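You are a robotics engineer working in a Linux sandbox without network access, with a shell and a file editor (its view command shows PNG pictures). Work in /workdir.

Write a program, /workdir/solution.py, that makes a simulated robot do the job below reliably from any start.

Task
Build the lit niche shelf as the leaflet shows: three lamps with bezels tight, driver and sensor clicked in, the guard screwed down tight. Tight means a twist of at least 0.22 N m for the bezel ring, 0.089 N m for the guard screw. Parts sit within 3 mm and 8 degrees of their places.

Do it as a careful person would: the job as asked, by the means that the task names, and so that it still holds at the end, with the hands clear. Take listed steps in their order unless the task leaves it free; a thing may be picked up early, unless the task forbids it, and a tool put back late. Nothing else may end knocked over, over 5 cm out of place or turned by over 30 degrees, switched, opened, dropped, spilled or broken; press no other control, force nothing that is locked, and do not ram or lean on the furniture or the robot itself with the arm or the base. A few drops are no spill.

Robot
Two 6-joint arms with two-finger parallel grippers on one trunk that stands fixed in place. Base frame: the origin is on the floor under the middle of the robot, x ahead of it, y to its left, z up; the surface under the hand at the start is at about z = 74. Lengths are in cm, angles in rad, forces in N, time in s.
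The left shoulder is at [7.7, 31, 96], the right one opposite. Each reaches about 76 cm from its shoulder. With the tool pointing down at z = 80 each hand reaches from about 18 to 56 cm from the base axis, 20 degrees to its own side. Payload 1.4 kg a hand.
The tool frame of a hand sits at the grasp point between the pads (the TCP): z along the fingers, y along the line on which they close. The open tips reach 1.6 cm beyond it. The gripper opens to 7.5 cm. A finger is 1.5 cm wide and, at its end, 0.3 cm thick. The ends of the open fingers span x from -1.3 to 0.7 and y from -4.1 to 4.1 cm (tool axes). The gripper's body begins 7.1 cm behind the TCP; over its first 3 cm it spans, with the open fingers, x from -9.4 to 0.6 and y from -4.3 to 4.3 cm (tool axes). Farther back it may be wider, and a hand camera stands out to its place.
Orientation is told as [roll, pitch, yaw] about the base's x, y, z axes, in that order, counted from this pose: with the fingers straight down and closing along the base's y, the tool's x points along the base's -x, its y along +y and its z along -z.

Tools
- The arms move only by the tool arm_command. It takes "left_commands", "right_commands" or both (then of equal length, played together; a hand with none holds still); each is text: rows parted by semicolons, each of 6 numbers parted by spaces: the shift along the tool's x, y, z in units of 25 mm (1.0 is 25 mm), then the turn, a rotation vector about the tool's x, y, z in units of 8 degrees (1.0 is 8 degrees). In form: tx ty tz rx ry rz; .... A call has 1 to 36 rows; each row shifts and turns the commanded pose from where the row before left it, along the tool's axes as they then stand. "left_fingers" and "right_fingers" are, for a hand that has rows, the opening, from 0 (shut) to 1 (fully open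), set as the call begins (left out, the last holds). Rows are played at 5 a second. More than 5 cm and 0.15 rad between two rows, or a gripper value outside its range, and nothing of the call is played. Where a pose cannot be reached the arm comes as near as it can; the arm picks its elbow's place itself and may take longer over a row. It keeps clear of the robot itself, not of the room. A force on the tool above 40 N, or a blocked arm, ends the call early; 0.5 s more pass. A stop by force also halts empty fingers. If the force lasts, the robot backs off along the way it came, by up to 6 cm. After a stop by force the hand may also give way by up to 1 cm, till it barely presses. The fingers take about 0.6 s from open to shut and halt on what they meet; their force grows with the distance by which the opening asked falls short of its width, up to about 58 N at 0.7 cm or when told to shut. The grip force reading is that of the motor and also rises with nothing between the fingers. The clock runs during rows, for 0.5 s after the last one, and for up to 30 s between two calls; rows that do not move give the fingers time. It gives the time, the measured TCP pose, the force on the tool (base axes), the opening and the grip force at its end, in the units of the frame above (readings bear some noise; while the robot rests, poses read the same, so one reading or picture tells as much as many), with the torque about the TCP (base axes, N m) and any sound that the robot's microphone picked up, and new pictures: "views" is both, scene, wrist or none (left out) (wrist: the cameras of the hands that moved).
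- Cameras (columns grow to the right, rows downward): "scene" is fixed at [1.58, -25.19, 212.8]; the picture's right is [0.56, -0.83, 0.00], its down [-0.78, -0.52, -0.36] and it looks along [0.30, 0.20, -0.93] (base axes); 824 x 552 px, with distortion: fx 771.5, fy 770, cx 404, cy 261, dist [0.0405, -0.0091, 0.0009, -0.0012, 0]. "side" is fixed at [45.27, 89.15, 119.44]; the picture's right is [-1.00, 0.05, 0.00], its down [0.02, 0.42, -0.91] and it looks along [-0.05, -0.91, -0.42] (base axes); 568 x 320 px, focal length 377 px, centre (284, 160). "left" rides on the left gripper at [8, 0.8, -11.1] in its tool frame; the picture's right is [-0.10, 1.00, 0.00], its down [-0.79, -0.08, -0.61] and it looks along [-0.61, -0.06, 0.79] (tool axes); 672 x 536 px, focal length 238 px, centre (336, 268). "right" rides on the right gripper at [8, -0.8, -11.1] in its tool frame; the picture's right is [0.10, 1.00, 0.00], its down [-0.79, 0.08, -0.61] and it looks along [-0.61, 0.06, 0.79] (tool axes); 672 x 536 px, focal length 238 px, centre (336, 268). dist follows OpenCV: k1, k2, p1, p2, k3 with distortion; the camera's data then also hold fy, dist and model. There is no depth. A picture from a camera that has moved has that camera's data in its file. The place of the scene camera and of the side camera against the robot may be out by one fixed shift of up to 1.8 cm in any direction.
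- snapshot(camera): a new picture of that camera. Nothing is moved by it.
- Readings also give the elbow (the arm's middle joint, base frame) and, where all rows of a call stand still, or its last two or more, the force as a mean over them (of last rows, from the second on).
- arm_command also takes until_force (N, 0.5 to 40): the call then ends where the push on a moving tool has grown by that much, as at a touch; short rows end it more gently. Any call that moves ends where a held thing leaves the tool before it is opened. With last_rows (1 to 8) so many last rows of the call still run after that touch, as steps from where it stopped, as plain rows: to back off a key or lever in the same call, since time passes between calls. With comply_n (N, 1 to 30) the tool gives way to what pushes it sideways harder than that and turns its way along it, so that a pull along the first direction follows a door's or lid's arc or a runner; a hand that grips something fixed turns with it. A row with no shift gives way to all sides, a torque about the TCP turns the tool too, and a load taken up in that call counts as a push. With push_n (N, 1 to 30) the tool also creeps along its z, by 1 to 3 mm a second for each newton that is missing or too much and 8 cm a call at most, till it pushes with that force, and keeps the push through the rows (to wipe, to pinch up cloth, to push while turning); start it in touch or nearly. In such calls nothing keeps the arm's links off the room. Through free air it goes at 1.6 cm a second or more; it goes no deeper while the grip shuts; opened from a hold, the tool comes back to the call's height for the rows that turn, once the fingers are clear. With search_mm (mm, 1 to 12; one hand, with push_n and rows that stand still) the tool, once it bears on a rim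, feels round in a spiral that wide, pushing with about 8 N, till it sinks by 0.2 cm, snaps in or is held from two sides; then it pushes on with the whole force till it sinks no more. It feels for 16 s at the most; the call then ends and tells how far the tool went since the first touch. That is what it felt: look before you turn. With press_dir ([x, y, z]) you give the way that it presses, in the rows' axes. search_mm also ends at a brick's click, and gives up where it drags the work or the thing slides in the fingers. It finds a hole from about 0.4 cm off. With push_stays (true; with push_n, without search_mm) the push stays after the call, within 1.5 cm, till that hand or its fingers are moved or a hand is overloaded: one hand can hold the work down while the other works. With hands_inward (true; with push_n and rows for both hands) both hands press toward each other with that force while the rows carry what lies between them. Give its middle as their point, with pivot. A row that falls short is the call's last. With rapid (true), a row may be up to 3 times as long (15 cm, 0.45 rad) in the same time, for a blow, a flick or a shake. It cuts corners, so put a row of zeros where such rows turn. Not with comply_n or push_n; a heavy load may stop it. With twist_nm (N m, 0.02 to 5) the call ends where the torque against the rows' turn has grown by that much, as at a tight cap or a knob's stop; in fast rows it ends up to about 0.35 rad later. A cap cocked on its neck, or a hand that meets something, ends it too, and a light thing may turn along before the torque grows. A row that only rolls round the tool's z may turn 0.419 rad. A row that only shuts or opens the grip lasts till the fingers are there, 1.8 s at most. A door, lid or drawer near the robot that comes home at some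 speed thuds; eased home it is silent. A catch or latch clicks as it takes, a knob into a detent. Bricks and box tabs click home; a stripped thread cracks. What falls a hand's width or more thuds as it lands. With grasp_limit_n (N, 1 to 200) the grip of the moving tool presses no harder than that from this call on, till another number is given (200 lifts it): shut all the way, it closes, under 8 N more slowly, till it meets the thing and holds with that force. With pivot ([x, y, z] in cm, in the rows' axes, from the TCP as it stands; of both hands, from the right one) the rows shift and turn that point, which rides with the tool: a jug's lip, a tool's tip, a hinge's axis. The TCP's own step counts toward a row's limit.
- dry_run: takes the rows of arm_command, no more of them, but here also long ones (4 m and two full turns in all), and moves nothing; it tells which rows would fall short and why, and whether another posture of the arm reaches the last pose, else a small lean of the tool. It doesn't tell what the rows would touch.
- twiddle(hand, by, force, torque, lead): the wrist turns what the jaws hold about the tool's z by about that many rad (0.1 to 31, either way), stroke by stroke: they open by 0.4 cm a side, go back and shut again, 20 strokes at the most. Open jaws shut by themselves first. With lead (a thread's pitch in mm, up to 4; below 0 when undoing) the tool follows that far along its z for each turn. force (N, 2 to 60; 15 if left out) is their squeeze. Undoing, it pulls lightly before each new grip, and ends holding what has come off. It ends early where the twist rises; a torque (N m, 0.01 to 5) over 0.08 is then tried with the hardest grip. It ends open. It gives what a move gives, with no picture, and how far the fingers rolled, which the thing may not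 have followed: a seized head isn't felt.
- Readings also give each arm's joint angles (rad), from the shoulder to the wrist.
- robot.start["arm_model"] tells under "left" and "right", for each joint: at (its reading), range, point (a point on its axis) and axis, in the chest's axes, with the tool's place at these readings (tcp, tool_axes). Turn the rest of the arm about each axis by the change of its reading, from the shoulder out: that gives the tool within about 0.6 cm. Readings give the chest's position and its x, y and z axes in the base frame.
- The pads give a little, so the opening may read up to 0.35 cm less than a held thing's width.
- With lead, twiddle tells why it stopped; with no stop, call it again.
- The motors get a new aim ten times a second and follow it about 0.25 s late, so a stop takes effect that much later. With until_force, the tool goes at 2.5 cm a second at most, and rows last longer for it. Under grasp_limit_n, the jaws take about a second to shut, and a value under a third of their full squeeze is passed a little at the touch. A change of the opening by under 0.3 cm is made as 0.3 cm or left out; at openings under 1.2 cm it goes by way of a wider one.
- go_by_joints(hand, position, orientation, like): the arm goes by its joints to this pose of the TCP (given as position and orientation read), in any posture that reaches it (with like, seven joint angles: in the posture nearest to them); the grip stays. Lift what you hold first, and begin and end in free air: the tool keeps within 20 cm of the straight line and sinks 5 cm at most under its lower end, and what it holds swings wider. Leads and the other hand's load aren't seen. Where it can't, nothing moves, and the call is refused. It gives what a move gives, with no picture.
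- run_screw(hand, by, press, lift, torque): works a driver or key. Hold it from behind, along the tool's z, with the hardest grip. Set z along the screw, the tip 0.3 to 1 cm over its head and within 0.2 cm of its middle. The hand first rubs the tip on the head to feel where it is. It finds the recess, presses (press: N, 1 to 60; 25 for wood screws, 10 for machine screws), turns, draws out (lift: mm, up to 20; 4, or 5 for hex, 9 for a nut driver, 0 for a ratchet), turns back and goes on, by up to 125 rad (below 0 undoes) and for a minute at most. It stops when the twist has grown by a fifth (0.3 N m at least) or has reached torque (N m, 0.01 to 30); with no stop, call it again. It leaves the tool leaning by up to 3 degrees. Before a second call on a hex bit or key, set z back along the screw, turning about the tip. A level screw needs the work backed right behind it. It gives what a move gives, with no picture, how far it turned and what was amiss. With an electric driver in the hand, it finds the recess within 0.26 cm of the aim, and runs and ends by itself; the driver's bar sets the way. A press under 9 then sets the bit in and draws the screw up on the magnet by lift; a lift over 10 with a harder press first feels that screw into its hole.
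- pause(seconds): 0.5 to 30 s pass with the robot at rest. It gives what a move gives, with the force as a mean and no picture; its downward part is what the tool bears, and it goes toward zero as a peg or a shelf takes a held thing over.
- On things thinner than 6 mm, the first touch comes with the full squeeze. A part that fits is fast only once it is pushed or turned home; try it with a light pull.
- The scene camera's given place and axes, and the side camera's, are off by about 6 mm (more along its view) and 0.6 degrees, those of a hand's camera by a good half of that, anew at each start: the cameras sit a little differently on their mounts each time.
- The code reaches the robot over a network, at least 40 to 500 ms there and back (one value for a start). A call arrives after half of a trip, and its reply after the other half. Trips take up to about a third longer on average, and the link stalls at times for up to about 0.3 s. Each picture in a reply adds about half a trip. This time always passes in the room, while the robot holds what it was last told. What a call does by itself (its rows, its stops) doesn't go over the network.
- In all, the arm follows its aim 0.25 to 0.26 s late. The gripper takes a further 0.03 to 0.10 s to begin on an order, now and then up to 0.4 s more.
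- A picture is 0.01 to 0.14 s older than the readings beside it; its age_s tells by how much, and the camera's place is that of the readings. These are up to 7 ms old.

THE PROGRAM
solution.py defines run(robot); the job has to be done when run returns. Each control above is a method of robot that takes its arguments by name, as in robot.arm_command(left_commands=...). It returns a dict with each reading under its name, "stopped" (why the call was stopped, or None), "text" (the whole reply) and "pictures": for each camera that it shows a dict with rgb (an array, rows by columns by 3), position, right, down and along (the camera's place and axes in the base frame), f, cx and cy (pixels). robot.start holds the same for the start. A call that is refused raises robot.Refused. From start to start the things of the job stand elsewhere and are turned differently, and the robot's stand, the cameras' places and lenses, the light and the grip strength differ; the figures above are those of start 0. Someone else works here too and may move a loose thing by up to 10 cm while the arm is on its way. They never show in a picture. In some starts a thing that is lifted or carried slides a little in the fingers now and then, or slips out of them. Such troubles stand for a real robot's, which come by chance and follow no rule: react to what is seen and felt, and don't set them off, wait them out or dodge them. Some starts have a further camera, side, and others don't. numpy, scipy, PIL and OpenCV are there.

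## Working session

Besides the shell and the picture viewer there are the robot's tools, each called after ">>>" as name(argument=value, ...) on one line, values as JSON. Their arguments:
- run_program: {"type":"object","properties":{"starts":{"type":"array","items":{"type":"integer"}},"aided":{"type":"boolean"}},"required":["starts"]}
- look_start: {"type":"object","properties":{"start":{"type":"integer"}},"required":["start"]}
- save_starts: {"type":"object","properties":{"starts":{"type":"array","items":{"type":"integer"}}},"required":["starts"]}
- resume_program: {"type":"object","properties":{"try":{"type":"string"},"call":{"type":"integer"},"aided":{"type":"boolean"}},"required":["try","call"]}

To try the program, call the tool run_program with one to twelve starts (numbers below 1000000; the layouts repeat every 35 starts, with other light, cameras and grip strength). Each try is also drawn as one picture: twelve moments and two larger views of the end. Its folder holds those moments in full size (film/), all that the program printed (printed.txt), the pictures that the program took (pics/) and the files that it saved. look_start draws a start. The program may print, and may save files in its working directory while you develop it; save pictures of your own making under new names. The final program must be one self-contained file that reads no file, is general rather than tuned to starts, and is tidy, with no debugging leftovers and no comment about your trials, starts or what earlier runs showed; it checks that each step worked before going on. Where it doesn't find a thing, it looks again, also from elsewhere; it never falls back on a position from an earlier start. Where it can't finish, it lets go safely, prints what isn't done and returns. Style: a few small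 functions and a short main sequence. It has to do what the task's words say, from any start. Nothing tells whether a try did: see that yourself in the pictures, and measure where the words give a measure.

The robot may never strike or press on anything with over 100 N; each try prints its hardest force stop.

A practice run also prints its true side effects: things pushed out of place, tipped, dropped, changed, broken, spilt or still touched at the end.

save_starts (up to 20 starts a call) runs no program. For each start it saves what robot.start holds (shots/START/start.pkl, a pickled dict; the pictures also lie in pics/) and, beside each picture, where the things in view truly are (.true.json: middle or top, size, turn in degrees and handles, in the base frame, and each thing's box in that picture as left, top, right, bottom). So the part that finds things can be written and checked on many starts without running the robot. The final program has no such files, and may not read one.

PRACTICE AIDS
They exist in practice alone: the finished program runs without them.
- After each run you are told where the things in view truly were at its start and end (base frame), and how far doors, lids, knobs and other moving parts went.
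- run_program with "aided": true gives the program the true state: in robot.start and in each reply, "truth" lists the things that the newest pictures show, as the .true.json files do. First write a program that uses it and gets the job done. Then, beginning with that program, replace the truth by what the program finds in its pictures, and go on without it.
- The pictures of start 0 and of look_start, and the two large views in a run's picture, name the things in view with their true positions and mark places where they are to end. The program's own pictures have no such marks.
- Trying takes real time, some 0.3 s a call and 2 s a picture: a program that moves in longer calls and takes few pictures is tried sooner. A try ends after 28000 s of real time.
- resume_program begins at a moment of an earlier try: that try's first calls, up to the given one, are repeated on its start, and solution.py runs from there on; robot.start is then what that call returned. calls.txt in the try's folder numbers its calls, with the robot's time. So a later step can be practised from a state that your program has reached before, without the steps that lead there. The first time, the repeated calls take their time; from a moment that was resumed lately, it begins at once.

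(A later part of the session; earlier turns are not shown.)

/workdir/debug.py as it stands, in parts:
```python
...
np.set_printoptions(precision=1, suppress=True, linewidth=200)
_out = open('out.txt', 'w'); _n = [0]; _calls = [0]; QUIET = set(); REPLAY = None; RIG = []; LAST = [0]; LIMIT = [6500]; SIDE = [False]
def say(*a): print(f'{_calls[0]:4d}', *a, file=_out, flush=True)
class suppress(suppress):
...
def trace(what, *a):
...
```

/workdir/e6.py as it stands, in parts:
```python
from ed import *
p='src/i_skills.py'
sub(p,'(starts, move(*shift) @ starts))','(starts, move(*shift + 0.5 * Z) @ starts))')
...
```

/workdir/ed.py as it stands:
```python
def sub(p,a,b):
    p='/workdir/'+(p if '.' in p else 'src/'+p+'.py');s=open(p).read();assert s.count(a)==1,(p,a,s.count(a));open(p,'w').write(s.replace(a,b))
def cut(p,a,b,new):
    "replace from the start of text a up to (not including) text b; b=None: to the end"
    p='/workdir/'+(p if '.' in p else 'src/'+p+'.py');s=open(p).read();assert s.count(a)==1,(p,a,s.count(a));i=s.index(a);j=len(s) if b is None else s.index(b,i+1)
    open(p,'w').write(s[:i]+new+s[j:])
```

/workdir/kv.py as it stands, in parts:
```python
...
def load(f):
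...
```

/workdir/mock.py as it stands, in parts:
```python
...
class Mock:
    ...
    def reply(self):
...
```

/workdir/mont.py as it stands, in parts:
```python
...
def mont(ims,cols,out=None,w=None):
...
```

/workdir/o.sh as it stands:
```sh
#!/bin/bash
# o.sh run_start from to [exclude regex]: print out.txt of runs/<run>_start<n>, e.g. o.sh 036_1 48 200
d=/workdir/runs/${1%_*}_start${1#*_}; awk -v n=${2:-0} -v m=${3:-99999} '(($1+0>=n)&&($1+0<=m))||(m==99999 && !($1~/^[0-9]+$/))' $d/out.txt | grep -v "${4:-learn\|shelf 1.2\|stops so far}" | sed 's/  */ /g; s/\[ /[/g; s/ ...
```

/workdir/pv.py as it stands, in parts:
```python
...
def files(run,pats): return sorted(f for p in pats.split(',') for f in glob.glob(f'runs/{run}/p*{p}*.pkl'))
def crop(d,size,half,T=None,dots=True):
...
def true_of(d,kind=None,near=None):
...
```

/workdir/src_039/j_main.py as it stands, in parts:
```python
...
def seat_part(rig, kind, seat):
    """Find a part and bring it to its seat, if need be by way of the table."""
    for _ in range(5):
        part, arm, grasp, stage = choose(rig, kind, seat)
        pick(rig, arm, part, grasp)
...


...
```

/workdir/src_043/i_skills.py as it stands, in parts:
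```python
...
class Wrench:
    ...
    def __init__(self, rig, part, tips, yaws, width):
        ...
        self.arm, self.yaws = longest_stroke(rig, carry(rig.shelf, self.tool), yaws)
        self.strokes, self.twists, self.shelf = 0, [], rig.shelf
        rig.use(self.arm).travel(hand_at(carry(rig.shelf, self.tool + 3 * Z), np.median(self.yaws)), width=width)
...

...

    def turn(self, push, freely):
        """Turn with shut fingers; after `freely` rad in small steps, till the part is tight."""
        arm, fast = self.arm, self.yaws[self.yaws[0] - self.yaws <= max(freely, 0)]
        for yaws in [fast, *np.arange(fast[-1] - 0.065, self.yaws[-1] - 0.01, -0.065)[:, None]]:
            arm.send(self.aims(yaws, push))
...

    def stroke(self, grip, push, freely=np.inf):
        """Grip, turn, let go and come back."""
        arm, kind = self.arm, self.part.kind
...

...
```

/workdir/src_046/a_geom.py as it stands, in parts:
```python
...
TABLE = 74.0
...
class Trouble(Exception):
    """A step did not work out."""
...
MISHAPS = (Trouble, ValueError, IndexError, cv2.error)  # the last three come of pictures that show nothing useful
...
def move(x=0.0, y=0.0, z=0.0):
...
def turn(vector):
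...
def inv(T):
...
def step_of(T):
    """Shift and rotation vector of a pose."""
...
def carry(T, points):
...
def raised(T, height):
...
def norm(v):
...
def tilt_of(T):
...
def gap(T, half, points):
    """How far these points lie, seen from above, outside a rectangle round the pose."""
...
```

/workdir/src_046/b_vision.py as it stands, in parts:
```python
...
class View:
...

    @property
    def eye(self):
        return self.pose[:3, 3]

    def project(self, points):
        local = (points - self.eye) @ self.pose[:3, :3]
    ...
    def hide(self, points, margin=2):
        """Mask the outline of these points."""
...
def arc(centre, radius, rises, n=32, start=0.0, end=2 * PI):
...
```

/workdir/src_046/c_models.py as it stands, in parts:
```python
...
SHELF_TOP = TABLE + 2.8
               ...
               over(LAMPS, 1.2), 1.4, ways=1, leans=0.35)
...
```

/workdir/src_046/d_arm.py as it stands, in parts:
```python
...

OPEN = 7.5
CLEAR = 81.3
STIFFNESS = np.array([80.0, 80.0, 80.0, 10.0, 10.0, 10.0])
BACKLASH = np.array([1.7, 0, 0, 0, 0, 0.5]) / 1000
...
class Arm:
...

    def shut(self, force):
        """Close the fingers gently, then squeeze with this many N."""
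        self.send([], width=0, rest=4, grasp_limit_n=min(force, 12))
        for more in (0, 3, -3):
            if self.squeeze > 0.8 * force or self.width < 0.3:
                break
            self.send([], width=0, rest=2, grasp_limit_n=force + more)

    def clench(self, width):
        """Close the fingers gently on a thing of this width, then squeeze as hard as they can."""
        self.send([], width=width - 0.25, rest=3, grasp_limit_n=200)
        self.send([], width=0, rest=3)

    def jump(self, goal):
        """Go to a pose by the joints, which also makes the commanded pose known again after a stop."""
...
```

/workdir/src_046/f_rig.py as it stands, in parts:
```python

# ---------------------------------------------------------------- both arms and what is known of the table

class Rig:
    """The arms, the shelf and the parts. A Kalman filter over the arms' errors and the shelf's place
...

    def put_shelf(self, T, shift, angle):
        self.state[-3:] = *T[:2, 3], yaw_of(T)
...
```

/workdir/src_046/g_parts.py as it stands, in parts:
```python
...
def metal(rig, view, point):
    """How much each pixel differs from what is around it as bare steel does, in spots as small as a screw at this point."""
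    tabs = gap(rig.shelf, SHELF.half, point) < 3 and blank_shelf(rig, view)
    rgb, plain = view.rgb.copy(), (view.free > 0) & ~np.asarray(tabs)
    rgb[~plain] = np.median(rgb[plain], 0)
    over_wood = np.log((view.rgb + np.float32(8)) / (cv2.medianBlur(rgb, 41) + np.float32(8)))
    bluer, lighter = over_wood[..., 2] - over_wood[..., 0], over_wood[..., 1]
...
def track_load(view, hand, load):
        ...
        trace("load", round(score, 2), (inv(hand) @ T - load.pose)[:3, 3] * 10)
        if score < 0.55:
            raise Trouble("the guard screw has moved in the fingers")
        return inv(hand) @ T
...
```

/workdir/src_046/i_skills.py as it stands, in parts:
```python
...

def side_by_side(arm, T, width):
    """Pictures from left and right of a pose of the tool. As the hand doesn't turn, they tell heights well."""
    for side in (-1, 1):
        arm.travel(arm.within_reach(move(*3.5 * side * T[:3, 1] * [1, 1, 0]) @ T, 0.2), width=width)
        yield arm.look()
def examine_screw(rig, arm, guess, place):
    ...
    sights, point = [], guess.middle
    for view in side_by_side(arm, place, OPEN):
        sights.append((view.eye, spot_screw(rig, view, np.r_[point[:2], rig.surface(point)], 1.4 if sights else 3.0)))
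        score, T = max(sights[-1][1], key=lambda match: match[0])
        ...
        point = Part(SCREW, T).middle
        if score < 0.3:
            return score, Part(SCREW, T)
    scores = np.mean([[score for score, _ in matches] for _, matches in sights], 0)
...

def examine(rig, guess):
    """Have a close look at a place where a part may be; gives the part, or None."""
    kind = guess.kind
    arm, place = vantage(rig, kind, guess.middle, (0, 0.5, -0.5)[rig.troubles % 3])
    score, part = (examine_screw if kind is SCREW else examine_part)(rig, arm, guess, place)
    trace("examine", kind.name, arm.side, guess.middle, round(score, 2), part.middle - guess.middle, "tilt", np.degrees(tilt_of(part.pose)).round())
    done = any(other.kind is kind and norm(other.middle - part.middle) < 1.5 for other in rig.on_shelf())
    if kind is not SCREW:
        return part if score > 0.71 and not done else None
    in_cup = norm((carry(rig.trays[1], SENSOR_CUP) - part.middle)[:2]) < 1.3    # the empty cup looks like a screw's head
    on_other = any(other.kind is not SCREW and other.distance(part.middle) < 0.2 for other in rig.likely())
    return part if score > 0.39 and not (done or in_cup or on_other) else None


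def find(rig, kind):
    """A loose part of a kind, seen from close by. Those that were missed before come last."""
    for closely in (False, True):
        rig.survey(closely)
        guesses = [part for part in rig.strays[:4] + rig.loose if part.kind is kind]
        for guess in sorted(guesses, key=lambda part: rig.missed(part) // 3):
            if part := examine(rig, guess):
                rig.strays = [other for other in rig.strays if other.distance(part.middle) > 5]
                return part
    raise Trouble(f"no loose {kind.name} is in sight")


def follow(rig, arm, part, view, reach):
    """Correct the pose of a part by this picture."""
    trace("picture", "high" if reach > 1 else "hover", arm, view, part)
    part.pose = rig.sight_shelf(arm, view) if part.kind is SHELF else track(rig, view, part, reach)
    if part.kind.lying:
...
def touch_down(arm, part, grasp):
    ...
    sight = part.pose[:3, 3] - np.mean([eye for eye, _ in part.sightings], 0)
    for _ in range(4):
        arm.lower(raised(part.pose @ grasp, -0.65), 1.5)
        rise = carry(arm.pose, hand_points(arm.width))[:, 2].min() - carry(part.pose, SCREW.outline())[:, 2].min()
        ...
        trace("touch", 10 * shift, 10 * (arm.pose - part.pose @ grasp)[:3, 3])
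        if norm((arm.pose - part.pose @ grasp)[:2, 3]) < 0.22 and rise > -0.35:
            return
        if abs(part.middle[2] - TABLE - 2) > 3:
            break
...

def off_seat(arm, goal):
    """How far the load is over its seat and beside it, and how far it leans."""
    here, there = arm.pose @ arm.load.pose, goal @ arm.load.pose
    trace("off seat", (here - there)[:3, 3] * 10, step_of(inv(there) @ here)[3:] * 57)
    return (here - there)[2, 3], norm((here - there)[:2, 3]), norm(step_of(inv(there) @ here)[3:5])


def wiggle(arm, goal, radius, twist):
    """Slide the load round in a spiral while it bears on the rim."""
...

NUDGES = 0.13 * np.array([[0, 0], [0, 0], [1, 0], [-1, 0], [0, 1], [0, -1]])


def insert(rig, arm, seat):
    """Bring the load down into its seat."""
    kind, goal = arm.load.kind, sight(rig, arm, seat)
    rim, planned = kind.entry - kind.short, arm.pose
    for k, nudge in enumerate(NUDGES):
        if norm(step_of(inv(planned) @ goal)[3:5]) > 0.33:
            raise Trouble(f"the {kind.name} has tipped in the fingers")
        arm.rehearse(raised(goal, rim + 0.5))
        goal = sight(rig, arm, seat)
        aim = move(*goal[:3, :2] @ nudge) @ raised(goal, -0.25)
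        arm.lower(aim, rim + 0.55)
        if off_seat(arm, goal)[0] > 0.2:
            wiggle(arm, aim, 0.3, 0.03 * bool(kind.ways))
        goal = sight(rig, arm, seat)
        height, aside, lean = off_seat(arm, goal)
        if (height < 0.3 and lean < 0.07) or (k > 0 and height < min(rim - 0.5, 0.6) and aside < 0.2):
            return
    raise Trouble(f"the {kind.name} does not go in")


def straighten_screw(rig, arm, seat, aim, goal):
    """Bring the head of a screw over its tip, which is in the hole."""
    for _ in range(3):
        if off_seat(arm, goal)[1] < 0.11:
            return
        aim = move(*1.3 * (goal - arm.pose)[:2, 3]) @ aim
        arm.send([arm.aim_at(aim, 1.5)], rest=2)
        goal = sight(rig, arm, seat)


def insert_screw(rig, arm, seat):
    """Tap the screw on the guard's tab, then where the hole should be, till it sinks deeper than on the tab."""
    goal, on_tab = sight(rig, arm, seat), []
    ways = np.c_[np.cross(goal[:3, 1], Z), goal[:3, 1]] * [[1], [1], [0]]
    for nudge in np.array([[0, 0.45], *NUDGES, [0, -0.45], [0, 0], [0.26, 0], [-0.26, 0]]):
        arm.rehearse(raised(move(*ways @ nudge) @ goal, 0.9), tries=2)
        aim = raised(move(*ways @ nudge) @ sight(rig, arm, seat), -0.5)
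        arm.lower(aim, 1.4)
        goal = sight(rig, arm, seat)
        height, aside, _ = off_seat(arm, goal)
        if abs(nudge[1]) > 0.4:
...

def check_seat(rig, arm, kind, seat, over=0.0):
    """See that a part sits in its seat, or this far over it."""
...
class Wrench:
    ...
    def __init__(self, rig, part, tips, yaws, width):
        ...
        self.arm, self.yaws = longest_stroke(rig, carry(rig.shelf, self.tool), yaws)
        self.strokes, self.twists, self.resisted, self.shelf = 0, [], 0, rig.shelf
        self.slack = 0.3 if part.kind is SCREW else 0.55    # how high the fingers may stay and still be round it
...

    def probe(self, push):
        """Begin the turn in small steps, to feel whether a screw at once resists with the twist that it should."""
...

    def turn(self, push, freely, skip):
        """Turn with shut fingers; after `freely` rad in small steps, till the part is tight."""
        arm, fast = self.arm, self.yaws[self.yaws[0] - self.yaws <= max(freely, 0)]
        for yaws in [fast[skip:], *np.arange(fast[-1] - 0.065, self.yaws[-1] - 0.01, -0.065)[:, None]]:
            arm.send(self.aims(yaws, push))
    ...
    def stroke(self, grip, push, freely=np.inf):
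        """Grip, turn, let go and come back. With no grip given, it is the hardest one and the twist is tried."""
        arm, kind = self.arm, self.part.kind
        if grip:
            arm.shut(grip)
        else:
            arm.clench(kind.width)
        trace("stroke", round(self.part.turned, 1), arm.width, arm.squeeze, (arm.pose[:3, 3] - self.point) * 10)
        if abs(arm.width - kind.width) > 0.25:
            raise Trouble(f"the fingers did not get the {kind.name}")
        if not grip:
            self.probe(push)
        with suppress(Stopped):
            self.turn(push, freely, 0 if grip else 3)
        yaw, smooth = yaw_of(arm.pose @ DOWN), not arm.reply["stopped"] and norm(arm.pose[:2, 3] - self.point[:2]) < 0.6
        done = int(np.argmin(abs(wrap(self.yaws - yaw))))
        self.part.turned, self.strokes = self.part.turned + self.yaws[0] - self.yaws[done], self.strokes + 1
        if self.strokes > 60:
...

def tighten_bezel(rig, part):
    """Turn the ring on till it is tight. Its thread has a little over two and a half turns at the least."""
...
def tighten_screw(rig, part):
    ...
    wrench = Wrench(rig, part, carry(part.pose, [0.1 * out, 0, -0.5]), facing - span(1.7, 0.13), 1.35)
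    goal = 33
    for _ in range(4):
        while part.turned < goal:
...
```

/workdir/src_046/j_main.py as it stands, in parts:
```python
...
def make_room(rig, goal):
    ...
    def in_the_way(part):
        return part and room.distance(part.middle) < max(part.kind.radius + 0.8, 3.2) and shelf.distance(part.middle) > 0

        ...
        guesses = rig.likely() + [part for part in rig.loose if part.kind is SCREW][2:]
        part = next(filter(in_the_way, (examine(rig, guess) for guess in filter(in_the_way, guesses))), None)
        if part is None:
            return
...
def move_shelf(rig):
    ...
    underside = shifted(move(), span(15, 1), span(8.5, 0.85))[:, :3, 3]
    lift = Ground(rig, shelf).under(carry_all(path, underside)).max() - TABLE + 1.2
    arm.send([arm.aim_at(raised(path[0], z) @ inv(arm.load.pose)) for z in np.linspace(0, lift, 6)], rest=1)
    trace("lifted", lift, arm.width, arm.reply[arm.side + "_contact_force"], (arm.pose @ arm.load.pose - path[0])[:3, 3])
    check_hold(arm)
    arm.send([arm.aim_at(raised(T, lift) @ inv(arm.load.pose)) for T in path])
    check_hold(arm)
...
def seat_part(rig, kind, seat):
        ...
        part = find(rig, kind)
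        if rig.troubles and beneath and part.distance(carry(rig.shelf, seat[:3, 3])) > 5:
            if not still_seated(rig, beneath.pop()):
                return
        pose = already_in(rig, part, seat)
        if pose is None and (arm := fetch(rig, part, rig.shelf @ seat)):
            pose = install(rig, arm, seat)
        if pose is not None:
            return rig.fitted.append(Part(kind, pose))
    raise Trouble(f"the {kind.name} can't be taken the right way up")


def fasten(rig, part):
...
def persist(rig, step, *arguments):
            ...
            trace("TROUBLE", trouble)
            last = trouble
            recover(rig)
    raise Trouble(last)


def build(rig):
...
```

View /workdir/v/a.png

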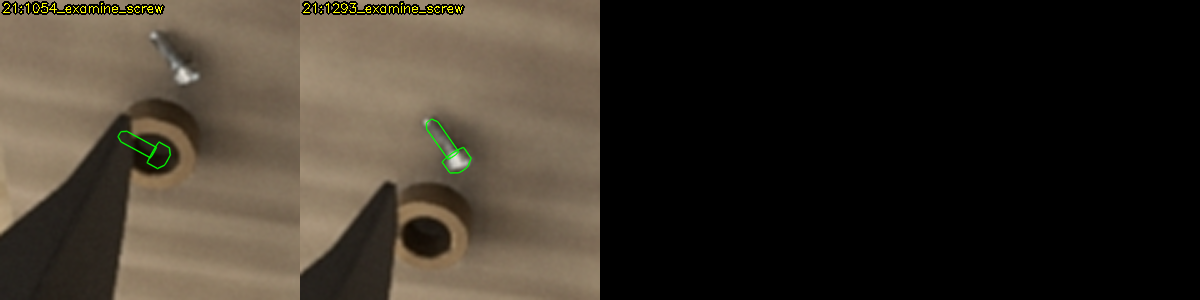

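```bash
cd /workdir && sed -n '/def hide/,/^$/p;/^def arc/,/^$/p' src/b_vision.py && cat > e1.py <<'EOF'
from ed import *
# --- finding
sub('g_parts','''    tabs = gap(rig.shelf, SHELF.half, point) < 3 and blank_shelf(rig, view)
''','''    tabs = gap(rig.shelf, SHELF.half, point) < 3 and blank_shelf(rig, view)
    if norm(point[:2] - carry(rig.trays[1], SENSOR_CUP)[:2]) < 8:
        view.hide(carry(rig.trays[1], arc(SENSOR_CUP, 1.2, Z, 16)[:, :3]), 1)
''')
sub('i_skills','''def side_by_side(arm, T, width):
    """Pictures from left and right of a pose of the tool. As the hand doesn't turn, they tell heights well."""
    for side in (-1, 1):
        arm.travel(arm.within_reach(move(*3.5 * side * T[:3, 1] * [1, 1, 0]) @ T, 0.2), width=width)''','''def side_by_side(arm, T, width, apart=7.0):
    """Pictures from left and right of a pose of the tool. As the hand doesn't turn, they tell heights well."""
    for side in (-apart / 2, apart / 2):
        arm.travel(arm.within_reach(move(*side * T[:3, 1] * [1, 1, 0]) @ T, 0.2), width=width)''')
sub('i_skills','''    for view in side_by_side(arm, place, OPEN):
        sights''','''    for view in side_by_side(arm, place, OPEN, 4 if rig.surface(point) == SHELF_TOP else 7):
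        sights''')
cut('i_skills','def examine(rig, guess):','def follow(','''def examine(rig, guess):
    """Have a close look at a place where a part may be; gives by how much its score is enough, and the part."""
    kind = guess.kind
    arm, place = vantage(rig, kind, guess.middle, (0, 0.5, -0.5)[rig.troubles % 3])
    score, part = (examine_screw if kind is SCREW else examine_part)(rig, arm, guess, place)
    trace("examine", kind.name, arm.side, guess.middle, round(score, 2), part.middle - guess.middle, "tilt", np.degrees(tilt_of(part.pose)).round())
    done = any(other.kind is kind and norm(other.middle - part.middle) < 1.5 for other in rig.on_shelf())
    on_other = kind is SCREW and any(other.kind is not SCREW and other.distance(part.middle) < 0.2 for other in rig.likely())
    return score - (0.4 if kind is SCREW else 0.71) - (done or on_other), part


def find(rig, kind):
    """A loose part of a kind, seen from close by. The first guesses have the more credit, those missed before the less."""
    seen = []
    for closely in (False, True):
        rig.survey(closely)
        guesses = [part for part in rig.strays[:4] + rig.loose if part.kind is kind]
        for rank, guess in enumerate(sorted(guesses, key=lambda part: rig.missed(part) // 3)):
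            score, part = examine(rig, guess)
            seen.append((score - 0.1 * (rank > 3 or closely) - 0.05 * (rig.missed(part) // 2), part))
            if seen[-1][0] > 0:
                break
        score, part = max(seen, key=lambda each: each[0], default=(-1, None))
        if score > -0.1:
            rig.strays = [other for other in rig.strays if other.distance(part.middle) > 5]
            return part
    raise Trouble(f"no loose {kind.name} is in sight")


''')
sub('j_main','''        return part and room.distance''','''        return room.distance''')
sub('j_main','''        part = next(filter(in_the_way, (examine(rig, guess) for guess in filter(in_the_way, guesses))), None)
''','''        seen = (examine(rig, guess) for guess in guesses if in_the_way(guess))
        part = next((part for score, part in seen if score > 0 and in_the_way(part)), None)
''')
# --- touch down
sub('i_skills','''        if norm((arm.pose - part.pose @ grasp)[:2, 3]) < 0.22 and rise > -0.35:
            return
''','''        miss = (arm.pose - part.pose @ grasp)[:2, 3]
        if norm(miss) < 0.22 and rise > -0.35:
            return
        arm.bias[:2] -= 0.7 * np.clip(miss + shift[:2], -0.4, 0.4)
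''')
sub('i_skills','''    for _ in range(4):
        arm.lower(raised(part.pose @ grasp, -0.65), 1.5)''','''    for _ in range(5):
        arm.lower(raised(part.pose @ grasp, -0.65), 1.5)''')
# --- held screw
sub('g_parts','''        if score < 0.55:
            raise Trouble("the guard screw has moved in the fingers")''','''        if score < 0.3:
            raise Trouble("the guard screw has moved in the fingers")''')
# --- inserting
cut('i_skills','def off_seat(arm, goal):','def wiggle(','''def off_seat(arm, goal):
    """How far the load is over its seat, its shift beside it, and how far it leans."""
    here, there = arm.pose @ arm.load.pose, goal @ arm.load.pose
    trace("off seat", (here - there)[:3, 3] * 10, step_of(inv(there) @ here)[3:] * 57)
    return (here - there)[2, 3], (here - there)[:3, 3] * [1, 1, 0], norm(step_of(inv(there) @ here)[3:5])


''')
cut('i_skills','def insert(rig, arm, seat):','def check_seat(','''def insert(rig, arm, seat):
    """Bring the load down into its seat. A module falls the last bit, as it may jam under a push."""
    kind, goal = arm.load.kind, sight(rig, arm, seat)
    rim, planned, drift = kind.entry - kind.short, arm.pose, 0 * Z
    down_to, held_up, snug = {MODULE: (0.35, 0.5, 0.6), BEZEL: (-0.25, 0.08, 0.11)}.get(kind, (-0.25, 0.2, 0.3))
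    for k, nudge in enumerate(NUDGES @ goal[:3, :2].T):
        if norm(step_of(inv(planned) @ goal)[3:5]) > 0.33:
            raise Trouble(f"the {kind.name} has tipped in the fingers")
        arm.rehearse(raised(goal, rim + 0.5))
        goal = sight(rig, arm, seat)
        aim = move(*nudge - drift) @ raised(goal, down_to)
        arm.lower(aim, rim + 0.3 - down_to)
        if off_seat(arm, goal)[0] > held_up:
            wiggle(arm, aim, 0.3, 0.03 * bool(kind.ways))
        goal = sight(rig, arm, seat)
        height, aside, lean = off_seat(arm, goal)
        if (height < snug and lean < 0.07) or (k > 0 and height < min(rim - 0.5, 0.6) and norm(aside) < 0.7 * snug):
            return
        drift = np.clip(drift + 0.5 * (aside - nudge), -0.2, 0.2)
    raise Trouble(f"the {kind.name} does not go in")


def straighten_screw(rig, arm, seat, aim, aside):
    """Bring the head of a screw over its tip, which should be in the hole; gives whether it got there."""
    for _ in range(3):
        if norm(aside) > 0.11:
            aim = move(*-1.3 * aside) @ aim
            arm.send([arm.aim_at(aim, 1.5)], rest=2)
            aside = off_seat(arm, sight(rig, arm, seat))[1]
    return norm(aside) < 0.13


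def insert_screw(rig, arm, seat):
    """Tap the screw on the guard's tab, then where the hole should be, till it sinks deeper than on the tab."""
    goal, on_tab, drift = sight(rig, arm, seat), [], 0 * Z
    ways = np.array([np.cross(goal[:3, 1], Z), goal[:3, 1] * [1, 1, 0]])
    for nudge in np.array([[0, 0.45], *NUDGES, [0, -0.45], [0, 0], [0.26, 0], [-0.26, 0]]) @ ways:
        arm.rehearse(raised(move(*nudge - drift) @ goal, 0.9), tries=2)
        aim = raised(move(*nudge - drift) @ sight(rig, arm, seat), -0.5)
        arm.lower(aim, 1.4)
        goal = sight(rig, arm, seat)
        height, aside, _ = off_seat(arm, goal)
        sunk = height < min(max(on_tab) - 0.13, 0.5) if on_tab else norm(aside) < 0.1
        if sunk and norm(aside) < 0.3 and straighten_screw(rig, arm, seat, aim, aside):
            return
        if norm(aside) > 0.3:
            on_tab.append(height)
        if norm(nudge) < 0.4:
            drift = np.clip(drift + 0.6 * (aside - nudge), -0.3, 0.3)
    raise Trouble("the guard screw does not go in")


''')
# --- turning
cut('i_skills','    def probe(self, push):','    def turn(self','')
sub('i_skills','''        self.strokes, self.twists, self.resisted, self.shelf = 0, [], 0, rig.shelf''','''        self.strokes, self.twists, self.shelf = 0, [], rig.shelf''')
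sub('i_skills','''    def turn(self, push, freely, skip):''','''    def turn(self, push, freely):''')
sub('i_skills','''[fast[skip:], *np''','''[fast, *np''')
sub('i_skills','''        """Grip, turn, let go and come back. With no grip given, it is the hardest one and the twist is tried."""
        arm, kind = self.arm, self.part.kind
        if grip:
            arm.shut(grip)
        else:
            arm.clench(kind.width)
''','''        """Grip, turn, let go and come back; gives how far the fingers turned with the part between them."""
        arm, kind = self.arm, self.part.kind
        arm.shut(grip)
''')
sub('i_skills','''        if not grip:
            self.probe(push)
        with suppress(Stopped):
            self.turn(push, freely, 0 if grip else 3)
''','''        with suppress(Stopped):
            self.turn(push, freely)
''')
cut('i_skills','        self.part.turned, self.strokes = ','def tighten_bezel','''        turned = (self.yaws[0] - self.yaws[done]) * (arm.width > kind.width - 0.15)
        self.part.turned, self.strokes = self.part.turned + turned, self.strokes + 1
        if self.strokes > 60:
            raise Trouble(f"the {kind.name} does not turn")
        self.start_again(yaw, done, smooth)

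    def start_again(self, yaw, done, smooth):
        with suppress(Stopped):
            self.arm.send(self.aims([yaw, yaw]), width=self.width)
            if self.tight:
                return
            if smooth and self.strokes % 2 == 0:
                self.centre()
            if smooth:
                return self.hop_back(done) if self.part.kind is SCREW else self.come_back(done)
        self.leave()
        self.centre()
        self.engage()


''')
sub('i_skills','''let go and come back; gives how far the fingers turned with the part between them."""''','''let go and come back."""''')
cut('i_skills','    goal = 33\n',None,'''    goal = 31
    for _ in range(4):
        while part.turned < goal:
            wrench.stroke(45, 2)
        standing = standing_out(wrench)
        goal = part.turned + 36 * max(standing, 0)
        if abs(standing) < 0.17:
            while part.turned < goal + 7:
                wrench.stroke(HARDEST, 3)
            return wrench.leave()
    raise Trouble("the guard screw does not go down")
''')
sub('d_arm','''OPEN = 7.5
''','''OPEN = 7.5
HARDEST = 200
''')
cut('d_arm','    def shut(self, force):','    def jump(','''    def shut(self, force):
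        """Close the fingers gently, then squeeze with this many N. The hardest grip is to be had only in one go."""
        if force == HARDEST:
            return self.send([], width=0, rest=5, grasp_limit_n=force)
        self.send([], width=0, rest=4, grasp_limit_n=min(force, 12))
        for more in (0, 3, -3):
            if self.squeeze > 0.8 * force or self.width < 0.3:
                break
            self.send([], width=0, rest=2, grasp_limit_n=force + more)

''')
# --- seat_part
sub('j_main','''        if rig.troubles and beneath and part.distance(carry(rig.shelf, seat[:3, 3])) > 5:
            if not still_seated(rig, beneath.pop()):
                return
        pose = already_in(rig, part, seat)
        if pose is None and (arm''','''        pose = already_in(rig, part, seat)
        if pose is None and rig.troubles and beneath:   # the trouble may have upset the part beneath
            if kind is not SCREW and part.distance(carry(rig.shelf, seat[:3, 3])) < 2:
                fetch(rig, part, None)
                continue
            if not still_seated(rig, beneath.pop()):
                return
        if pose is None and (arm''')
# --- shelf lift
sub('j_main','''    arm.send([arm.aim_at(raised(path[0], z) @ inv(arm.load.pose)) for z in np.linspace(0, lift, 6)], rest=1)
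''','''    arm.send([arm.aim_at(raised(path[0], z) @ inv(arm.load.pose)) for z in np.linspace(0, lift, 6)], rest=1)
    lift += np.clip(raised(path[0], lift)[2, 3] - carry(arm.pose @ arm.load.pose, underside)[:, 2].min(), 0, 2.5)  # the arm sags
''')
sub('j_main','''    arm.send([arm.aim_at(raised(T, lift) @ inv(arm.load.pose)) for T in path])''','''    arm.send([arm.aim_at(raised(T, lift) @ inv(arm.load.pose)) for T in np.r_[path[[0, 0]], path]])''')
sub('j_main','''- TABLE + 1.2''','''- TABLE + 1.5''')
EOF
python3 e1.py && grep -h "lifted" runs/046*/out.txt | cut -c1-100
```

```text
    def hide(self, points, margin=2):
        """Mask the outline of these points."""
        cv2.fillConvexPoly(self.free, self.hull(points), 0)
        cv2.polylines(self.free, [self.hull(points)], True, 0, 2 * margin + 1)

def arc(centre, radius, rises, n=32, start=0.0, end=2 * PI):
    a = start + (np.arange(n) + 0.5) / n * (end - start)
    out = np.c_[np.cos(a), np.sin(a), 0 * a]
    return np.c_[centre + radius * out, np.cross(Z, out), out, np.tile(rises, (n, 1))]

  28    lifted 2.9298203 4.65 [1.1, 0.6, -9.2] [-0.3  0.2  2. ]
 111    lifted 2.6437104 4.67 [1.1, 0.2, -9.0] [-0.3  0.1  1.7]
  32    lifted 1.5673935 4.71 [0.4, -0.2, -8.6] [-0.1 -0.2  1. ]
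  28    lifted 4.4000044 4.65 [-0.3, -0.6, -9.5] [-0.4  0.1  3.6]
  50    lifted 3.6030076 4.65 [1.7, 3.3, -8.1] [-0.3 -0.2  2.3]
  46    lifted 4.3999968 4.64 [1.1, 0.6, -9.4] [-0.2 -0.1  3.6]
  28    lifted 1.8462555 4.64 [-1.6, 1.4, -8.5] [-0.1  0.2  1.1]
  28    lifted 3.6373017 4.63 [-2.7, 2.4, -9.0] [-0.2 -0.   2.5]
  28    lifted 3.6000016 4.65 [-0.9, 0.0, -9.0] [-0.3 -0.1  2.3]
  65    lifted 1.2 4.62 [-0.1, 0.3, -9.3] [-0.3  0.1  0.5]
  28    lifted 4.3999968 4.65 [3.6, -3.9, -8.6] [-0.2  0.1  3.9]
  48    lifted 2.3124268 4.68 [0.9, 0.2, -8.7] [-0.4  0.1  1.4]
```

```bash
cd /workdir && cat > e2.py <<'EOF'
from ed import *
sub('i_skills','(arm.width > kind.width - 0.15)','(arm.width > kind.width - 0.25)')
sub('i_skills','''NUDGES = 0.13 * np.array([[0, 0], [0, 0], [1, 0], [-1, 0], [0, 1], [0, -1]])
''','''NUDGES = 0.13 * np.array([[0, 0], [0, 0], [1, 0], [-1, 0], [0, 1], [0, -1]])
# Heights over a seat: where a part is brought to, where it counts as held up, and below which it is in.
HEIGHTS = {MODULE: (0.35, 0.5, 0.6), BEZEL: (-0.25, 0.08, 0.11)}
''')
sub('i_skills','''{MODULE: (0.35, 0.5, 0.6), BEZEL: (-0.25, 0.08, 0.11)}.get(kind''','''HEIGHTS.get(kind''')
sub('f_rig','''    def put_shelf(self, T, shift, angle):''','''    @property
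    def late(self):
        return max(arm.reply["time_s"] for arm in self.arms) > PATIENCE

    def put_shelf(self, T, shift, angle):''')
sub('f_rig','''class Rig:''','''PATIENCE = 5400     # s on the robot's clock, after which nothing is tried again


class Rig:''')
sub('f_rig','''what is known of the table

PATIENCE''','''what is known of the table

PATIENCE''')
sub('i_skills','''    seen = []
    for closely in (False, True):
''','''    seen = []
    for closely in (False, True)[:2 - rig.late]:
''')
sub('j_main','''            last = trouble
            recover(rig)
''','''            last = trouble
            recover(rig)
            if rig.late:
                break
''')
EOF
python3 e2.py && cat y6.py && cat > y7.py <<'EOF'
exec(open('/dev/null').read()) if False else None
def now(rig): return max(arm.reply['time_s'] for arm in rig.arms)
def build(rig):
    persist(rig, Rig.calibrate); persist(rig, move_shelf)
    n = int(abs(rig.robot.start['left_position'][0]) * 100) % 3
    persist(rig, seat_part, HOUSING, HOUSING.seats[n]); seat = MODULE.seats[n]
    for k in range(22):
        if now(rig) > 1150: break
        HEIGHTS[MODULE] = (-0.25, 0.2, 0.3) if k % 3 == 1 else (0.35, 0.5, 0.6)
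        say('===== cycle', k, 'old' if k % 3 == 1 else 'new', round(now(rig)))
        part = rig.seated(MODULE, seat)
        if part is None:
            if not rig.seated(HOUSING, HOUSING.seats[n]): persist(rig, seat_part, HOUSING, HOUSING.seats[n])
            persist(rig, seat_part, MODULE, seat); continue
        rig.fitted.remove(part); rig.troubles = 0
        try:
            arm = fetch(rig, Part(MODULE, rig.shelf @ part.pose), rig.shelf @ seat)
            if arm: rig.fitted.append(Part(MODULE, install(rig, arm, seat)))
        except MISHAPS as e:
            say('   TROUBLE', e); recover(rig)
EOF
sed -i 1d y7.py; sed -i 's/LIMIT = \[6500\]/LIMIT = [4500]/' debug.py; cat build.py | head -30; cat t62.py | head -20
```

```text
def now(rig): return max(arm.reply['time_s'] for arm in rig.arms)
_persist = persist
def persist(rig, step, *a):
    name = step.__name__ if not a else (a[0].name if isinstance(a[0], Kind) else 'fix-' + a[0].kind.name.split()[-1]).split()[-1]
    if a and isinstance(a[0], Kind): name += str([T is a[1] for T in a[0].seats].index(True))
    t = now(rig); say('=====', name, 'at', round(t), time.strftime('%H:%M:%S'), 'cpu', round(time.process_time()))
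    try: _persist(rig, step, *a); say('##', name, 'OK', round(now(rig) - t))
    except MISHAPS as e: say('##', name, 'FAILED', e); raise
SIDE[0] = True; LIMIT[0] = 3300; TRIES = 6
_steps = steps_left
def steps_left(rig): return [s for s in _steps(rig) if 'guard' in s[0] or 'driver' in s[0]]
def twist_test(rig, part, tag, grips):
    out = np.sign(part.pose[0, 3] - POCKET[0]); facing = wrap(yaw_of(rig.shelf) + PI * (out < 0))
    w = Wrench(rig, part, carry(part.pose, [0.1 * out, 0, -0.5]), facing - span(1.7, 0.13)[6:], 1.35); arm = w.arm
    if tag == 'run':
        for _ in range(2): w.stroke(45, 2)
    for grip, thr in grips:
        arm.shut(grip); sq = arm.squeeze; y0 = yaw_of(arm.pose @ DOWN); tq = arm.reply[arm.side + '_ft_torque'][2]; lag = (arm.q - arm.aim)[5]; res = 'free'
        try: arm.send(w.aims(w.yaws[0] - 0.04 * np.arange(1, 25), 2), twist_nm=thr)
        except Stopped as e: res = 'STOP'
        yaw = yaw_of(arm.pose @ DOWN); part.turned += wrap(y0 - yaw)
        say('   TWIST', tag, thr, res, 'grip', sq, arm.width, 'turned %.2f' % wrap(y0 - yaw), 'tq', tq, arm.reply[arm.side + '_ft_torque'][2], 'lag %.0f %.0f' % (1e3 * lag, 1e3 * (arm.q - arm.aim)[5]))
        arm.send(w.aims([yaw, yaw]), width=w.width)
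        try: w.hop_back(int(np.argmin(abs(wrap(w.yaws - yaw)))))
        except Stopped: w.leave(); w.engage()
    w.leave()
_tighten = tighten_screw
def tighten_screw(rig, part):
    first = not any(p.fast for p in rig.fitted if p.kind is SCREW)
    if first and part.turned == 0: twist_test(rig, part, 'run', [(45, t) for t in (.04, .07, .1)])
    _tighten(rig, part)
    if first:
        with suppress(Trouble): twist_test(rig, part, 'tight', [(45, t) for t in (.07, .1, .13, .17, .22)] + [(56, .13), (56, .17)])
_move = move_shelf
def move_shelf(rig):
    _move(rig)
    if getattr(rig, 'tried', 0): return
    rig.tried = 1; rng = np.random.default_rng(int(rig.shelf[0, 3] * 1000)); gone = []
    for i in range(7):
        try:
            rig.strays = [p for p in rig.strays if all(p.distance(g) > 2 for g in gone)]
            part = find(rig, MODULE)
            if any(part.distance(g) < 2 for g in gone): break
            arm, grasp, _, _ = plan(rig, part, None); pick(rig, arm, part, grasp)
            g = Ground(rig, part); z = (TABLE, TRAY_TOP)[i % 2]
            ps = [p for p in g.free_places(MODULE, np.array([42, 35]), 40) if p[2] == z and p[1] > 10]
            if not ps and z > TABLE: ps = [part.middle * [1, 1, 0] + z * Z] if rig.surface(part.middle) == z else [carry(rig.trays[0], [-3.5, 4.5, 0])]
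            tilt = rng.choice([0, 0.08]); held = arm.pose @ arm.load.pose
            Ts = np.array([MODULE.resting(R, p) for p in ps[:5] for R in MODULE.on_side(12, tilt)])
            c = costs(arm, g, Ts @ inv(arm.load.pose), 5.8); T = Ts[np.argmin(c)]
            if np.isinf(c.min()): put(rig, arm); continue
            put(rig, arm, T); arm.look()
            t = min((x for x in arm.reply['truth'] if 'module' in x['name']), key=lambda x: norm(np.array(x['centre']) - T[:3, 3]))
            say('   MODULE', z, tilt, T[:2, 3], t['foot_top_z'])
            if t['foot_top_z'][1] < z + 2: gone.append(T[:3, 3]); rig.misses += [T] * 9
        except Trouble as e: say('   TROUBLE exp', e); recover(rig)
# build.py MAIN [run_folder call]: development build, optionally replaying a tape up to a call
import glob,sys
src=''.join(open(f).read() for f in sorted(glob.glob('/workdir/src/[a-x]_*.py')))
tail="""

_run = run
def run(robot):
    try: _run(Tape(robot))
    except Exception:
        say(traceback.format_exc()); print('EXC')
"""
if len(sys.argv)>2: tail+=f"REPLAY = ({glob.glob('/workdir/runs/'+sys.argv[2]+'*')[0]!r}, {int(sys.argv[3])})\n"
open('/workdir/solution.py','w').write(src+open('/workdir/debug.py').read()+'\n\n'+open(sys.argv[1]).read()+tail)
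compile(open('/workdir/solution.py').read(),'s','exec')
from mock import *
import time
rig,m=mocked('042_start15')
rig.put_shelf(move(36,0,0)@turn(PI/2*Z),1,1)
np.set_printoptions(precision=1)
def show(*names): 
    for l in LOG:
        if l[0] in names: print(*l)
    LOG.clear()
print([(p.kind.name[-6:],p.middle[:2].round().tolist()) for p in rig.loose if p.kind is MODULE])
for kind,p in ((DIFFUSER,[78,35,74]),(SCREW,[78,-25,74]),(SCREW,[74,-30,74]),(SCREW,[71,-30,74]),(SCREW,[68,-30,74]),(SCREW,[50,-50,74])):
    part=Part(kind,kind.resting(kind.on_side(5)[1] if kind.lying else move(),np.array(p,float)));t=time.time()
    print('--',kind.name,p)
    try: a,g,s,r=plan(rig,part,rig.shelf@kind.seats[0])
    except Trouble as e: a=None
    try: rake(rig,part)
    except Trouble as e: print(e)
    if a and kind is SCREW:
        part.sightings=[(part.middle+[-10,0,8],0)]
        try: a.travel(raised(part.pose@g,3));touch_down(a,part,g)
```

```bash
cd /workdir && ./o.sh 046_2 205 262 'learn\|shelf \|rehearse' 130 | head -40; ls runs/046_start2 | grep examine_module | head -30 | tr '\n' ' '; ls runs/046_start23 | grep examine_module | head -12 | tr '\n' ' '
```

```text
 205 track light module 0.97 [0. -0. 0.] tilt 0.0
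 205 check light module [0.1 -0.3 0.] 0.18670062619705163 [0. -0. -0.]
 205 ## module1 OK 67
 205 ===== module2 at 489 09:52:34 cpu 56
 210 examine light module left [42.9 20.5 75.2] 0.27 [2.1 3. 0.7] tilt 52.0
 214 examine light module right [39.1 -24.6 76.1] 0.24 [0.8 0.2 -0.9] tilt 0.0
 218 examine light module left [47.3 23.1 76.1] 0.58 [1.1 0.1 -0.4] tilt 58.0
 222 examine light module right [38.9 -21.6 76.1] 0.28 [-0.5 -0.3 -0.7] tilt 38.0
 224 examine light module right [38.6 -17.4 76.1] 0.34 [1.6 0.8 -1.] tilt 36.0
 228 examine light module left [73.3 32.5 75.2] 0.28 [0.5 1.2 1.4] tilt 51.0
 232 examine light module right [78.1 -5.5 75.2] 0.36 [-1.7 2.5 0.4] tilt 32.0
 236 examine light module left [78.6 35. 75.2] 0.19 [0.9 1.3 -1.1] tilt 31.0
 238 examine light module left [67.1 29.5 75.2] 0.25 [-1.7 1. -0.7] tilt 32.0
 240 examine light module left [76.3 22.5 75.2] 0.41 [1.7 -0.9 -1.] tilt 9.0
 242 examine light module left [74.6 29.8 75.2] 0.2 [-1. -1.6 1.] tilt 29.0
p0129_examine_module.pkl p0148_examine_module.pkl p0150_examine_module.pkl p0182_examine_module.pkl p0184_examine_module.pkl p0210_examine_module.pkl p0214_examine_module.pkl p0218_examine_module.pkl p0222_examine_module.pkl p0224_examine_module.pkl p0228_examine_module.pkl p0232_examine_module.pkl p0236_examine_module.pkl p0238_examine_module.pkl p0240_examine_module.pkl p0242_examine_module.pkl p0267_examine_module.pkl p0271_examine_module.pkl p0275_examine_module.pkl p0279_examine_module.pkl p0283_examine_module.pkl p0292_examine_module.pkl p0296_examine_module.pkl p0300_examine_module.pkl p0304_examine_module.pkl p0306_examine_module.pkl p0308_examine_module.pkl p0312_examine_module.pkl p0314_examine_module.pkl p0316_examine_module.pkl p0148_examine_module.pkl p0186_examine_module.pkl p0190_examine_module.pkl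 p0228_examine_module.pkl p0253_examine_module.pkl p0277_examine_module.pkl p0279_examine_module.pkl p0281_examine_module.pkl p0285_examine_module.pkl p0287_examine_module.pkl p0289_examine_module.pkl p0293_examine_module.pkl 
```

```bash
cd /workdir && rm -f v/a.png; cat > t110.py <<'EOF'
from pv import *
ims=[]
for run,pats in (('046_start2','0148_examine,0218_examine,0267_examine,0275_ex'),('046_start23','0186_examine,0190_examine,0228_examine,0253_examine')):
    for f in files(run,pats):
        d=load(f); t=true_of(d)
        print(d['name'],t and (t['centre'],t.get('tilt'),t.get('yaw'),t.get('size')))
        ims.append(crop(d,330,55,move(*t['centre']) @ move(z=.8) if t else None,dots=False))
mont(ims,4,'v/a.png')
EOF
python3 t110.py; sed -n 1,200p src/b_vision.py | sed -n '/^def line/,$p' | head -150
```

```text
2:148_examine_module ([47.6, 23.3, 76.1], 180, 157.0, [4.2, 4.2, 2.4])
2:218_examine_module ([47.6, 23.3, 76.1], 180, 157.0, [4.2, 4.2, 2.4])
2:267_examine_module ([47.6, 23.3, 76.1], 180, 157.0, [4.2, 4.2, 2.4])
2:275_examine_module ([47.6, 23.3, 76.1], 180, 157.0, [4.2, 4.2, 2.4])
23:186_examine_module ([50.0, -20.5, 77.0], 90, -16.0, [4.2, 4.2, 2.4])
23:190_examine_module ([45.8, 42.1, 76.1], 18, -60.0, [4.2, 4.2, 2.4])
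23:228_examine_module ([45.8, 42.1, 76.1], 18, -60.0, [4.2, 4.2, 2.4])
23:253_examine_module ([39.5, 29.6, 76.1], 18, 73.0, [4.2, 4.2, 2.4])
def line(a, b, across, rises, step=0.5):
    a, b = np.array(a, float), np.array(b, float)
    n = max(1, round(norm(b - a) / step))
    t = (np.arange(n)[:, None] + 0.5) / n
    return np.c_[a + t * (b - a), np.tile(np.r_[(b - a) / norm(b - a), across, rises], (n, 1))]


def rectangle(centre, x, y, rises, step=0.5, corner=0.15):
    c = np.array(centre, float)
    sides = [line(c + s * x * X - (y - corner) * Y, c + s * x * X + (y - corner) * Y, s * X, rises, step) for s in (-1, 1)]
    sides += [line(c + s * y * Y - (x - corner) * X, c + s * y * Y + (x - corner) * X, s * Y, rises, step) for s in (-1, 1)]
    return np.vstack(sides)


def drum(eye, radius, top, bottom, rises, n=36):
    """The outline of a cylinder about z, seen from `eye`."""
    facing = np.arctan2(eye[1], eye[0])
    half = np.arccos(min(1, radius / (norm(eye[:2]) + 1e-9)))
    rows = []
    for z, seen in ((top, eye[2] > top), (bottom, eye[2] < bottom)):
        a, b = (half, 2 * PI - half) if seen else (-half, half)
        rows.append(arc(z * Z, radius, rises, round(n * (b - a) / 2 / PI), facing + a, facing + b))
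    if half > 0.5:
        for a in (facing - half, facing + half):
            out = np.array([np.cos(a), np.sin(a), 0])
            rows.append(line(radius * out + top * Z, radius * out + bottom * Z, out, rises, 2 * PI * radius / n))
    return np.vstack(rows)


def placed(T, edges):
    return np.c_[carry(T, edges[:, :3]), edges[:, 3:6] @ T[:3, :3].T, edges[:, 6:9] @ T[:3, :3].T, edges[:, 9:]]


def unhidden(edges, eye, T, half, radius, height=3.0):
    """The edge points that a prism with its top at `T` leaves in sight."""
    points = carry(inv(T), edges[:, :3])
    ways = carry(inv(T), eye) - points
    rays = points + np.geomspace(0.1, 5, 20)[:, None, None] * ways / norm(ways)[:, None]
    return edges[~((gap(move(), half, rays) < radius) & (abs(rays[..., 2] + height / 2) < height / 2)).any(0)]


def draw_edges(view, edges, poses):
    """Pixel, direction along and direction across for each edge point, at one pose or a stack of poses."""
    R = np.swapaxes(poses[..., :3, :3], -1, -2)
    points = carry_all(poses, edges[:, :3])
    u = view.project(points)
    along = view.project(points + 0.01 * edges[:, 3:6] @ R) - u
    along /= norm(along)[..., None] + 1e-12
    across = along[..., ::-1] * [1, -1]
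    outward = view.project(points + 0.01 * edges[:, 6:9] @ R) - u
    return u, along, across * np.sign((across * outward).sum(-1, keepdims=True))


def find_edges(view, edges, T, reach):
    """For each edge point the best matching edge within reach: its pixel, its normal and a weight."""
    u, along, across = draw_edges(view, edges, T)
    s = np.arange(-reach - 1, reach + 1.01, 0.5)
    strip = u[:, None] + s[:, None] * across[:, None]
    colours = sum(sample(view.image, strip + k * along[:, None]) for k in (-1, 0, 1)) / 3
    level = (colours * edges[:, None, 9:]).sum(-1)
    rise = level[:, 2:] - level[:, :-2]
    before, at, after, s = rise[:, :-2], rise[:, 1:-1], rise[:, 2:], s[2:-2]
    peaks = at * (at >= before) * (at >= after) * (sample(view.free, strip[:, 2:-2]) > 0.9)
    best = np.arange(len(u)), np.argmax(peaks * np.exp(-0.5 * (s / reach) ** 2), 1)
    offset = s[best[1]] + 0.25 * (before - after)[best] / np.minimum((before - 2 * at + after)[best], -1e-6)
    seen = (sample(view.free, u) > 0.9) & (sample(view.free, u + 3 * across) + sample(view.free, u - 3 * across) > 0.9)
    weight = np.minimum(peaks[best] / 15, 1) * (peaks[best] > 2.5) * seen
    return u + np.where(weight > 0, offset, 0)[:, None] * across, across, weight, seen


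class Fit:
    """The pose at which a model's edges follow those of the picture, and how well they do.

    `model` gives the edges for a place of the eye in its own frame. The pose is held to `guess` within `spread`
    (shifts and turns along `axes`, else along the guess's own axes). Light areas may glare by a part of a pixel,
    and the model's size may be off by the share `scale`.
    """

    def __init__(self, view, model, guess, spread, reaches=(5, 3, 2, 2), start=None, axes=None, scale=1e-4):
        T, flaws, turned = (guess if start is None else start), np.zeros(2), np.eye(8)
        if axes is not None:
            turned[:6, :6] = np.kron(np.eye(2), axes[:3, :3].T @ guess[:3, :3])
        prior = turned.T @ np.diag(1 / np.r_[spread, 0.15, scale] ** 2) @ turned
        for reach in reaches:
            edges = model(carry(inv(T), view.eye))
            found, across, weight, seen = find_edges(view, edges, T, reach)
            for k in range(3):
                rows = self.misses(view, edges, found, across, T)
                J, miss = rows[:, :8], rows[:, 8] - rows[:, 6:8] @ flaws
                w = weight / (1 + (miss / max(0.45, reach / (1.5 + 1.5 * k))) ** 2) ** 2 / 0.5 ** 2
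                back = np.r_[step_of(inv(T) @ guess), -flaws]
                change = np.linalg.solve(J.T @ (J * w[:, None]) + prior, J.T @ (w * miss) + prior @ back)
                T, flaws = T @ pose_of(change[:6]), flaws + change[6:]
        self.pose = T
        self.count = int(((weight > 0) & (abs(miss) < 0.8)).sum())
        self.share = self.count / max(seen.sum(), 1)
        self.score = (weight * np.exp(-(miss / 0.8) ** 2)).sum()

    @staticmethod
    def misses(view, edges, found, across, T):
        """For each edge point: how its miss depends on the pose, the glare and the size; then the miss."""
        points = carry(T, edges[:, :3])
        u = view.project(points)
        slope = np.stack([((view.project(points + 1e-3 * a) - u) * across).sum(1) * 1e3 for a in T[:3, :3].T], 1)
        return np.c_[slope, np.cross(edges[:, :3], slope), np.sign(edges[:, 9:].sum(1)), (slope * edges[:, :3]).sum(1),
                     ((found - u) * across).sum(1)]


def edge_scores(view, edges, poses, blur=1.5):
    """How well the picture's edges follow the model at each of these poses."""
    u, _, across = draw_edges(view, edges, poses)
    image = cv2.GaussianBlur(view.image, (0, 0), blur)
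    ahead, behind = u + blur * across, u - blur * across
    rise = ((sample(image, ahead) - sample(image, behind)) * edges[:, 9:]).sum(-1)
    free = np.minimum(sample(view.free, ahead), sample(view.free, behind)) > 0.9
    return (np.tanh(rise / 20) * free).sum(-1)
```

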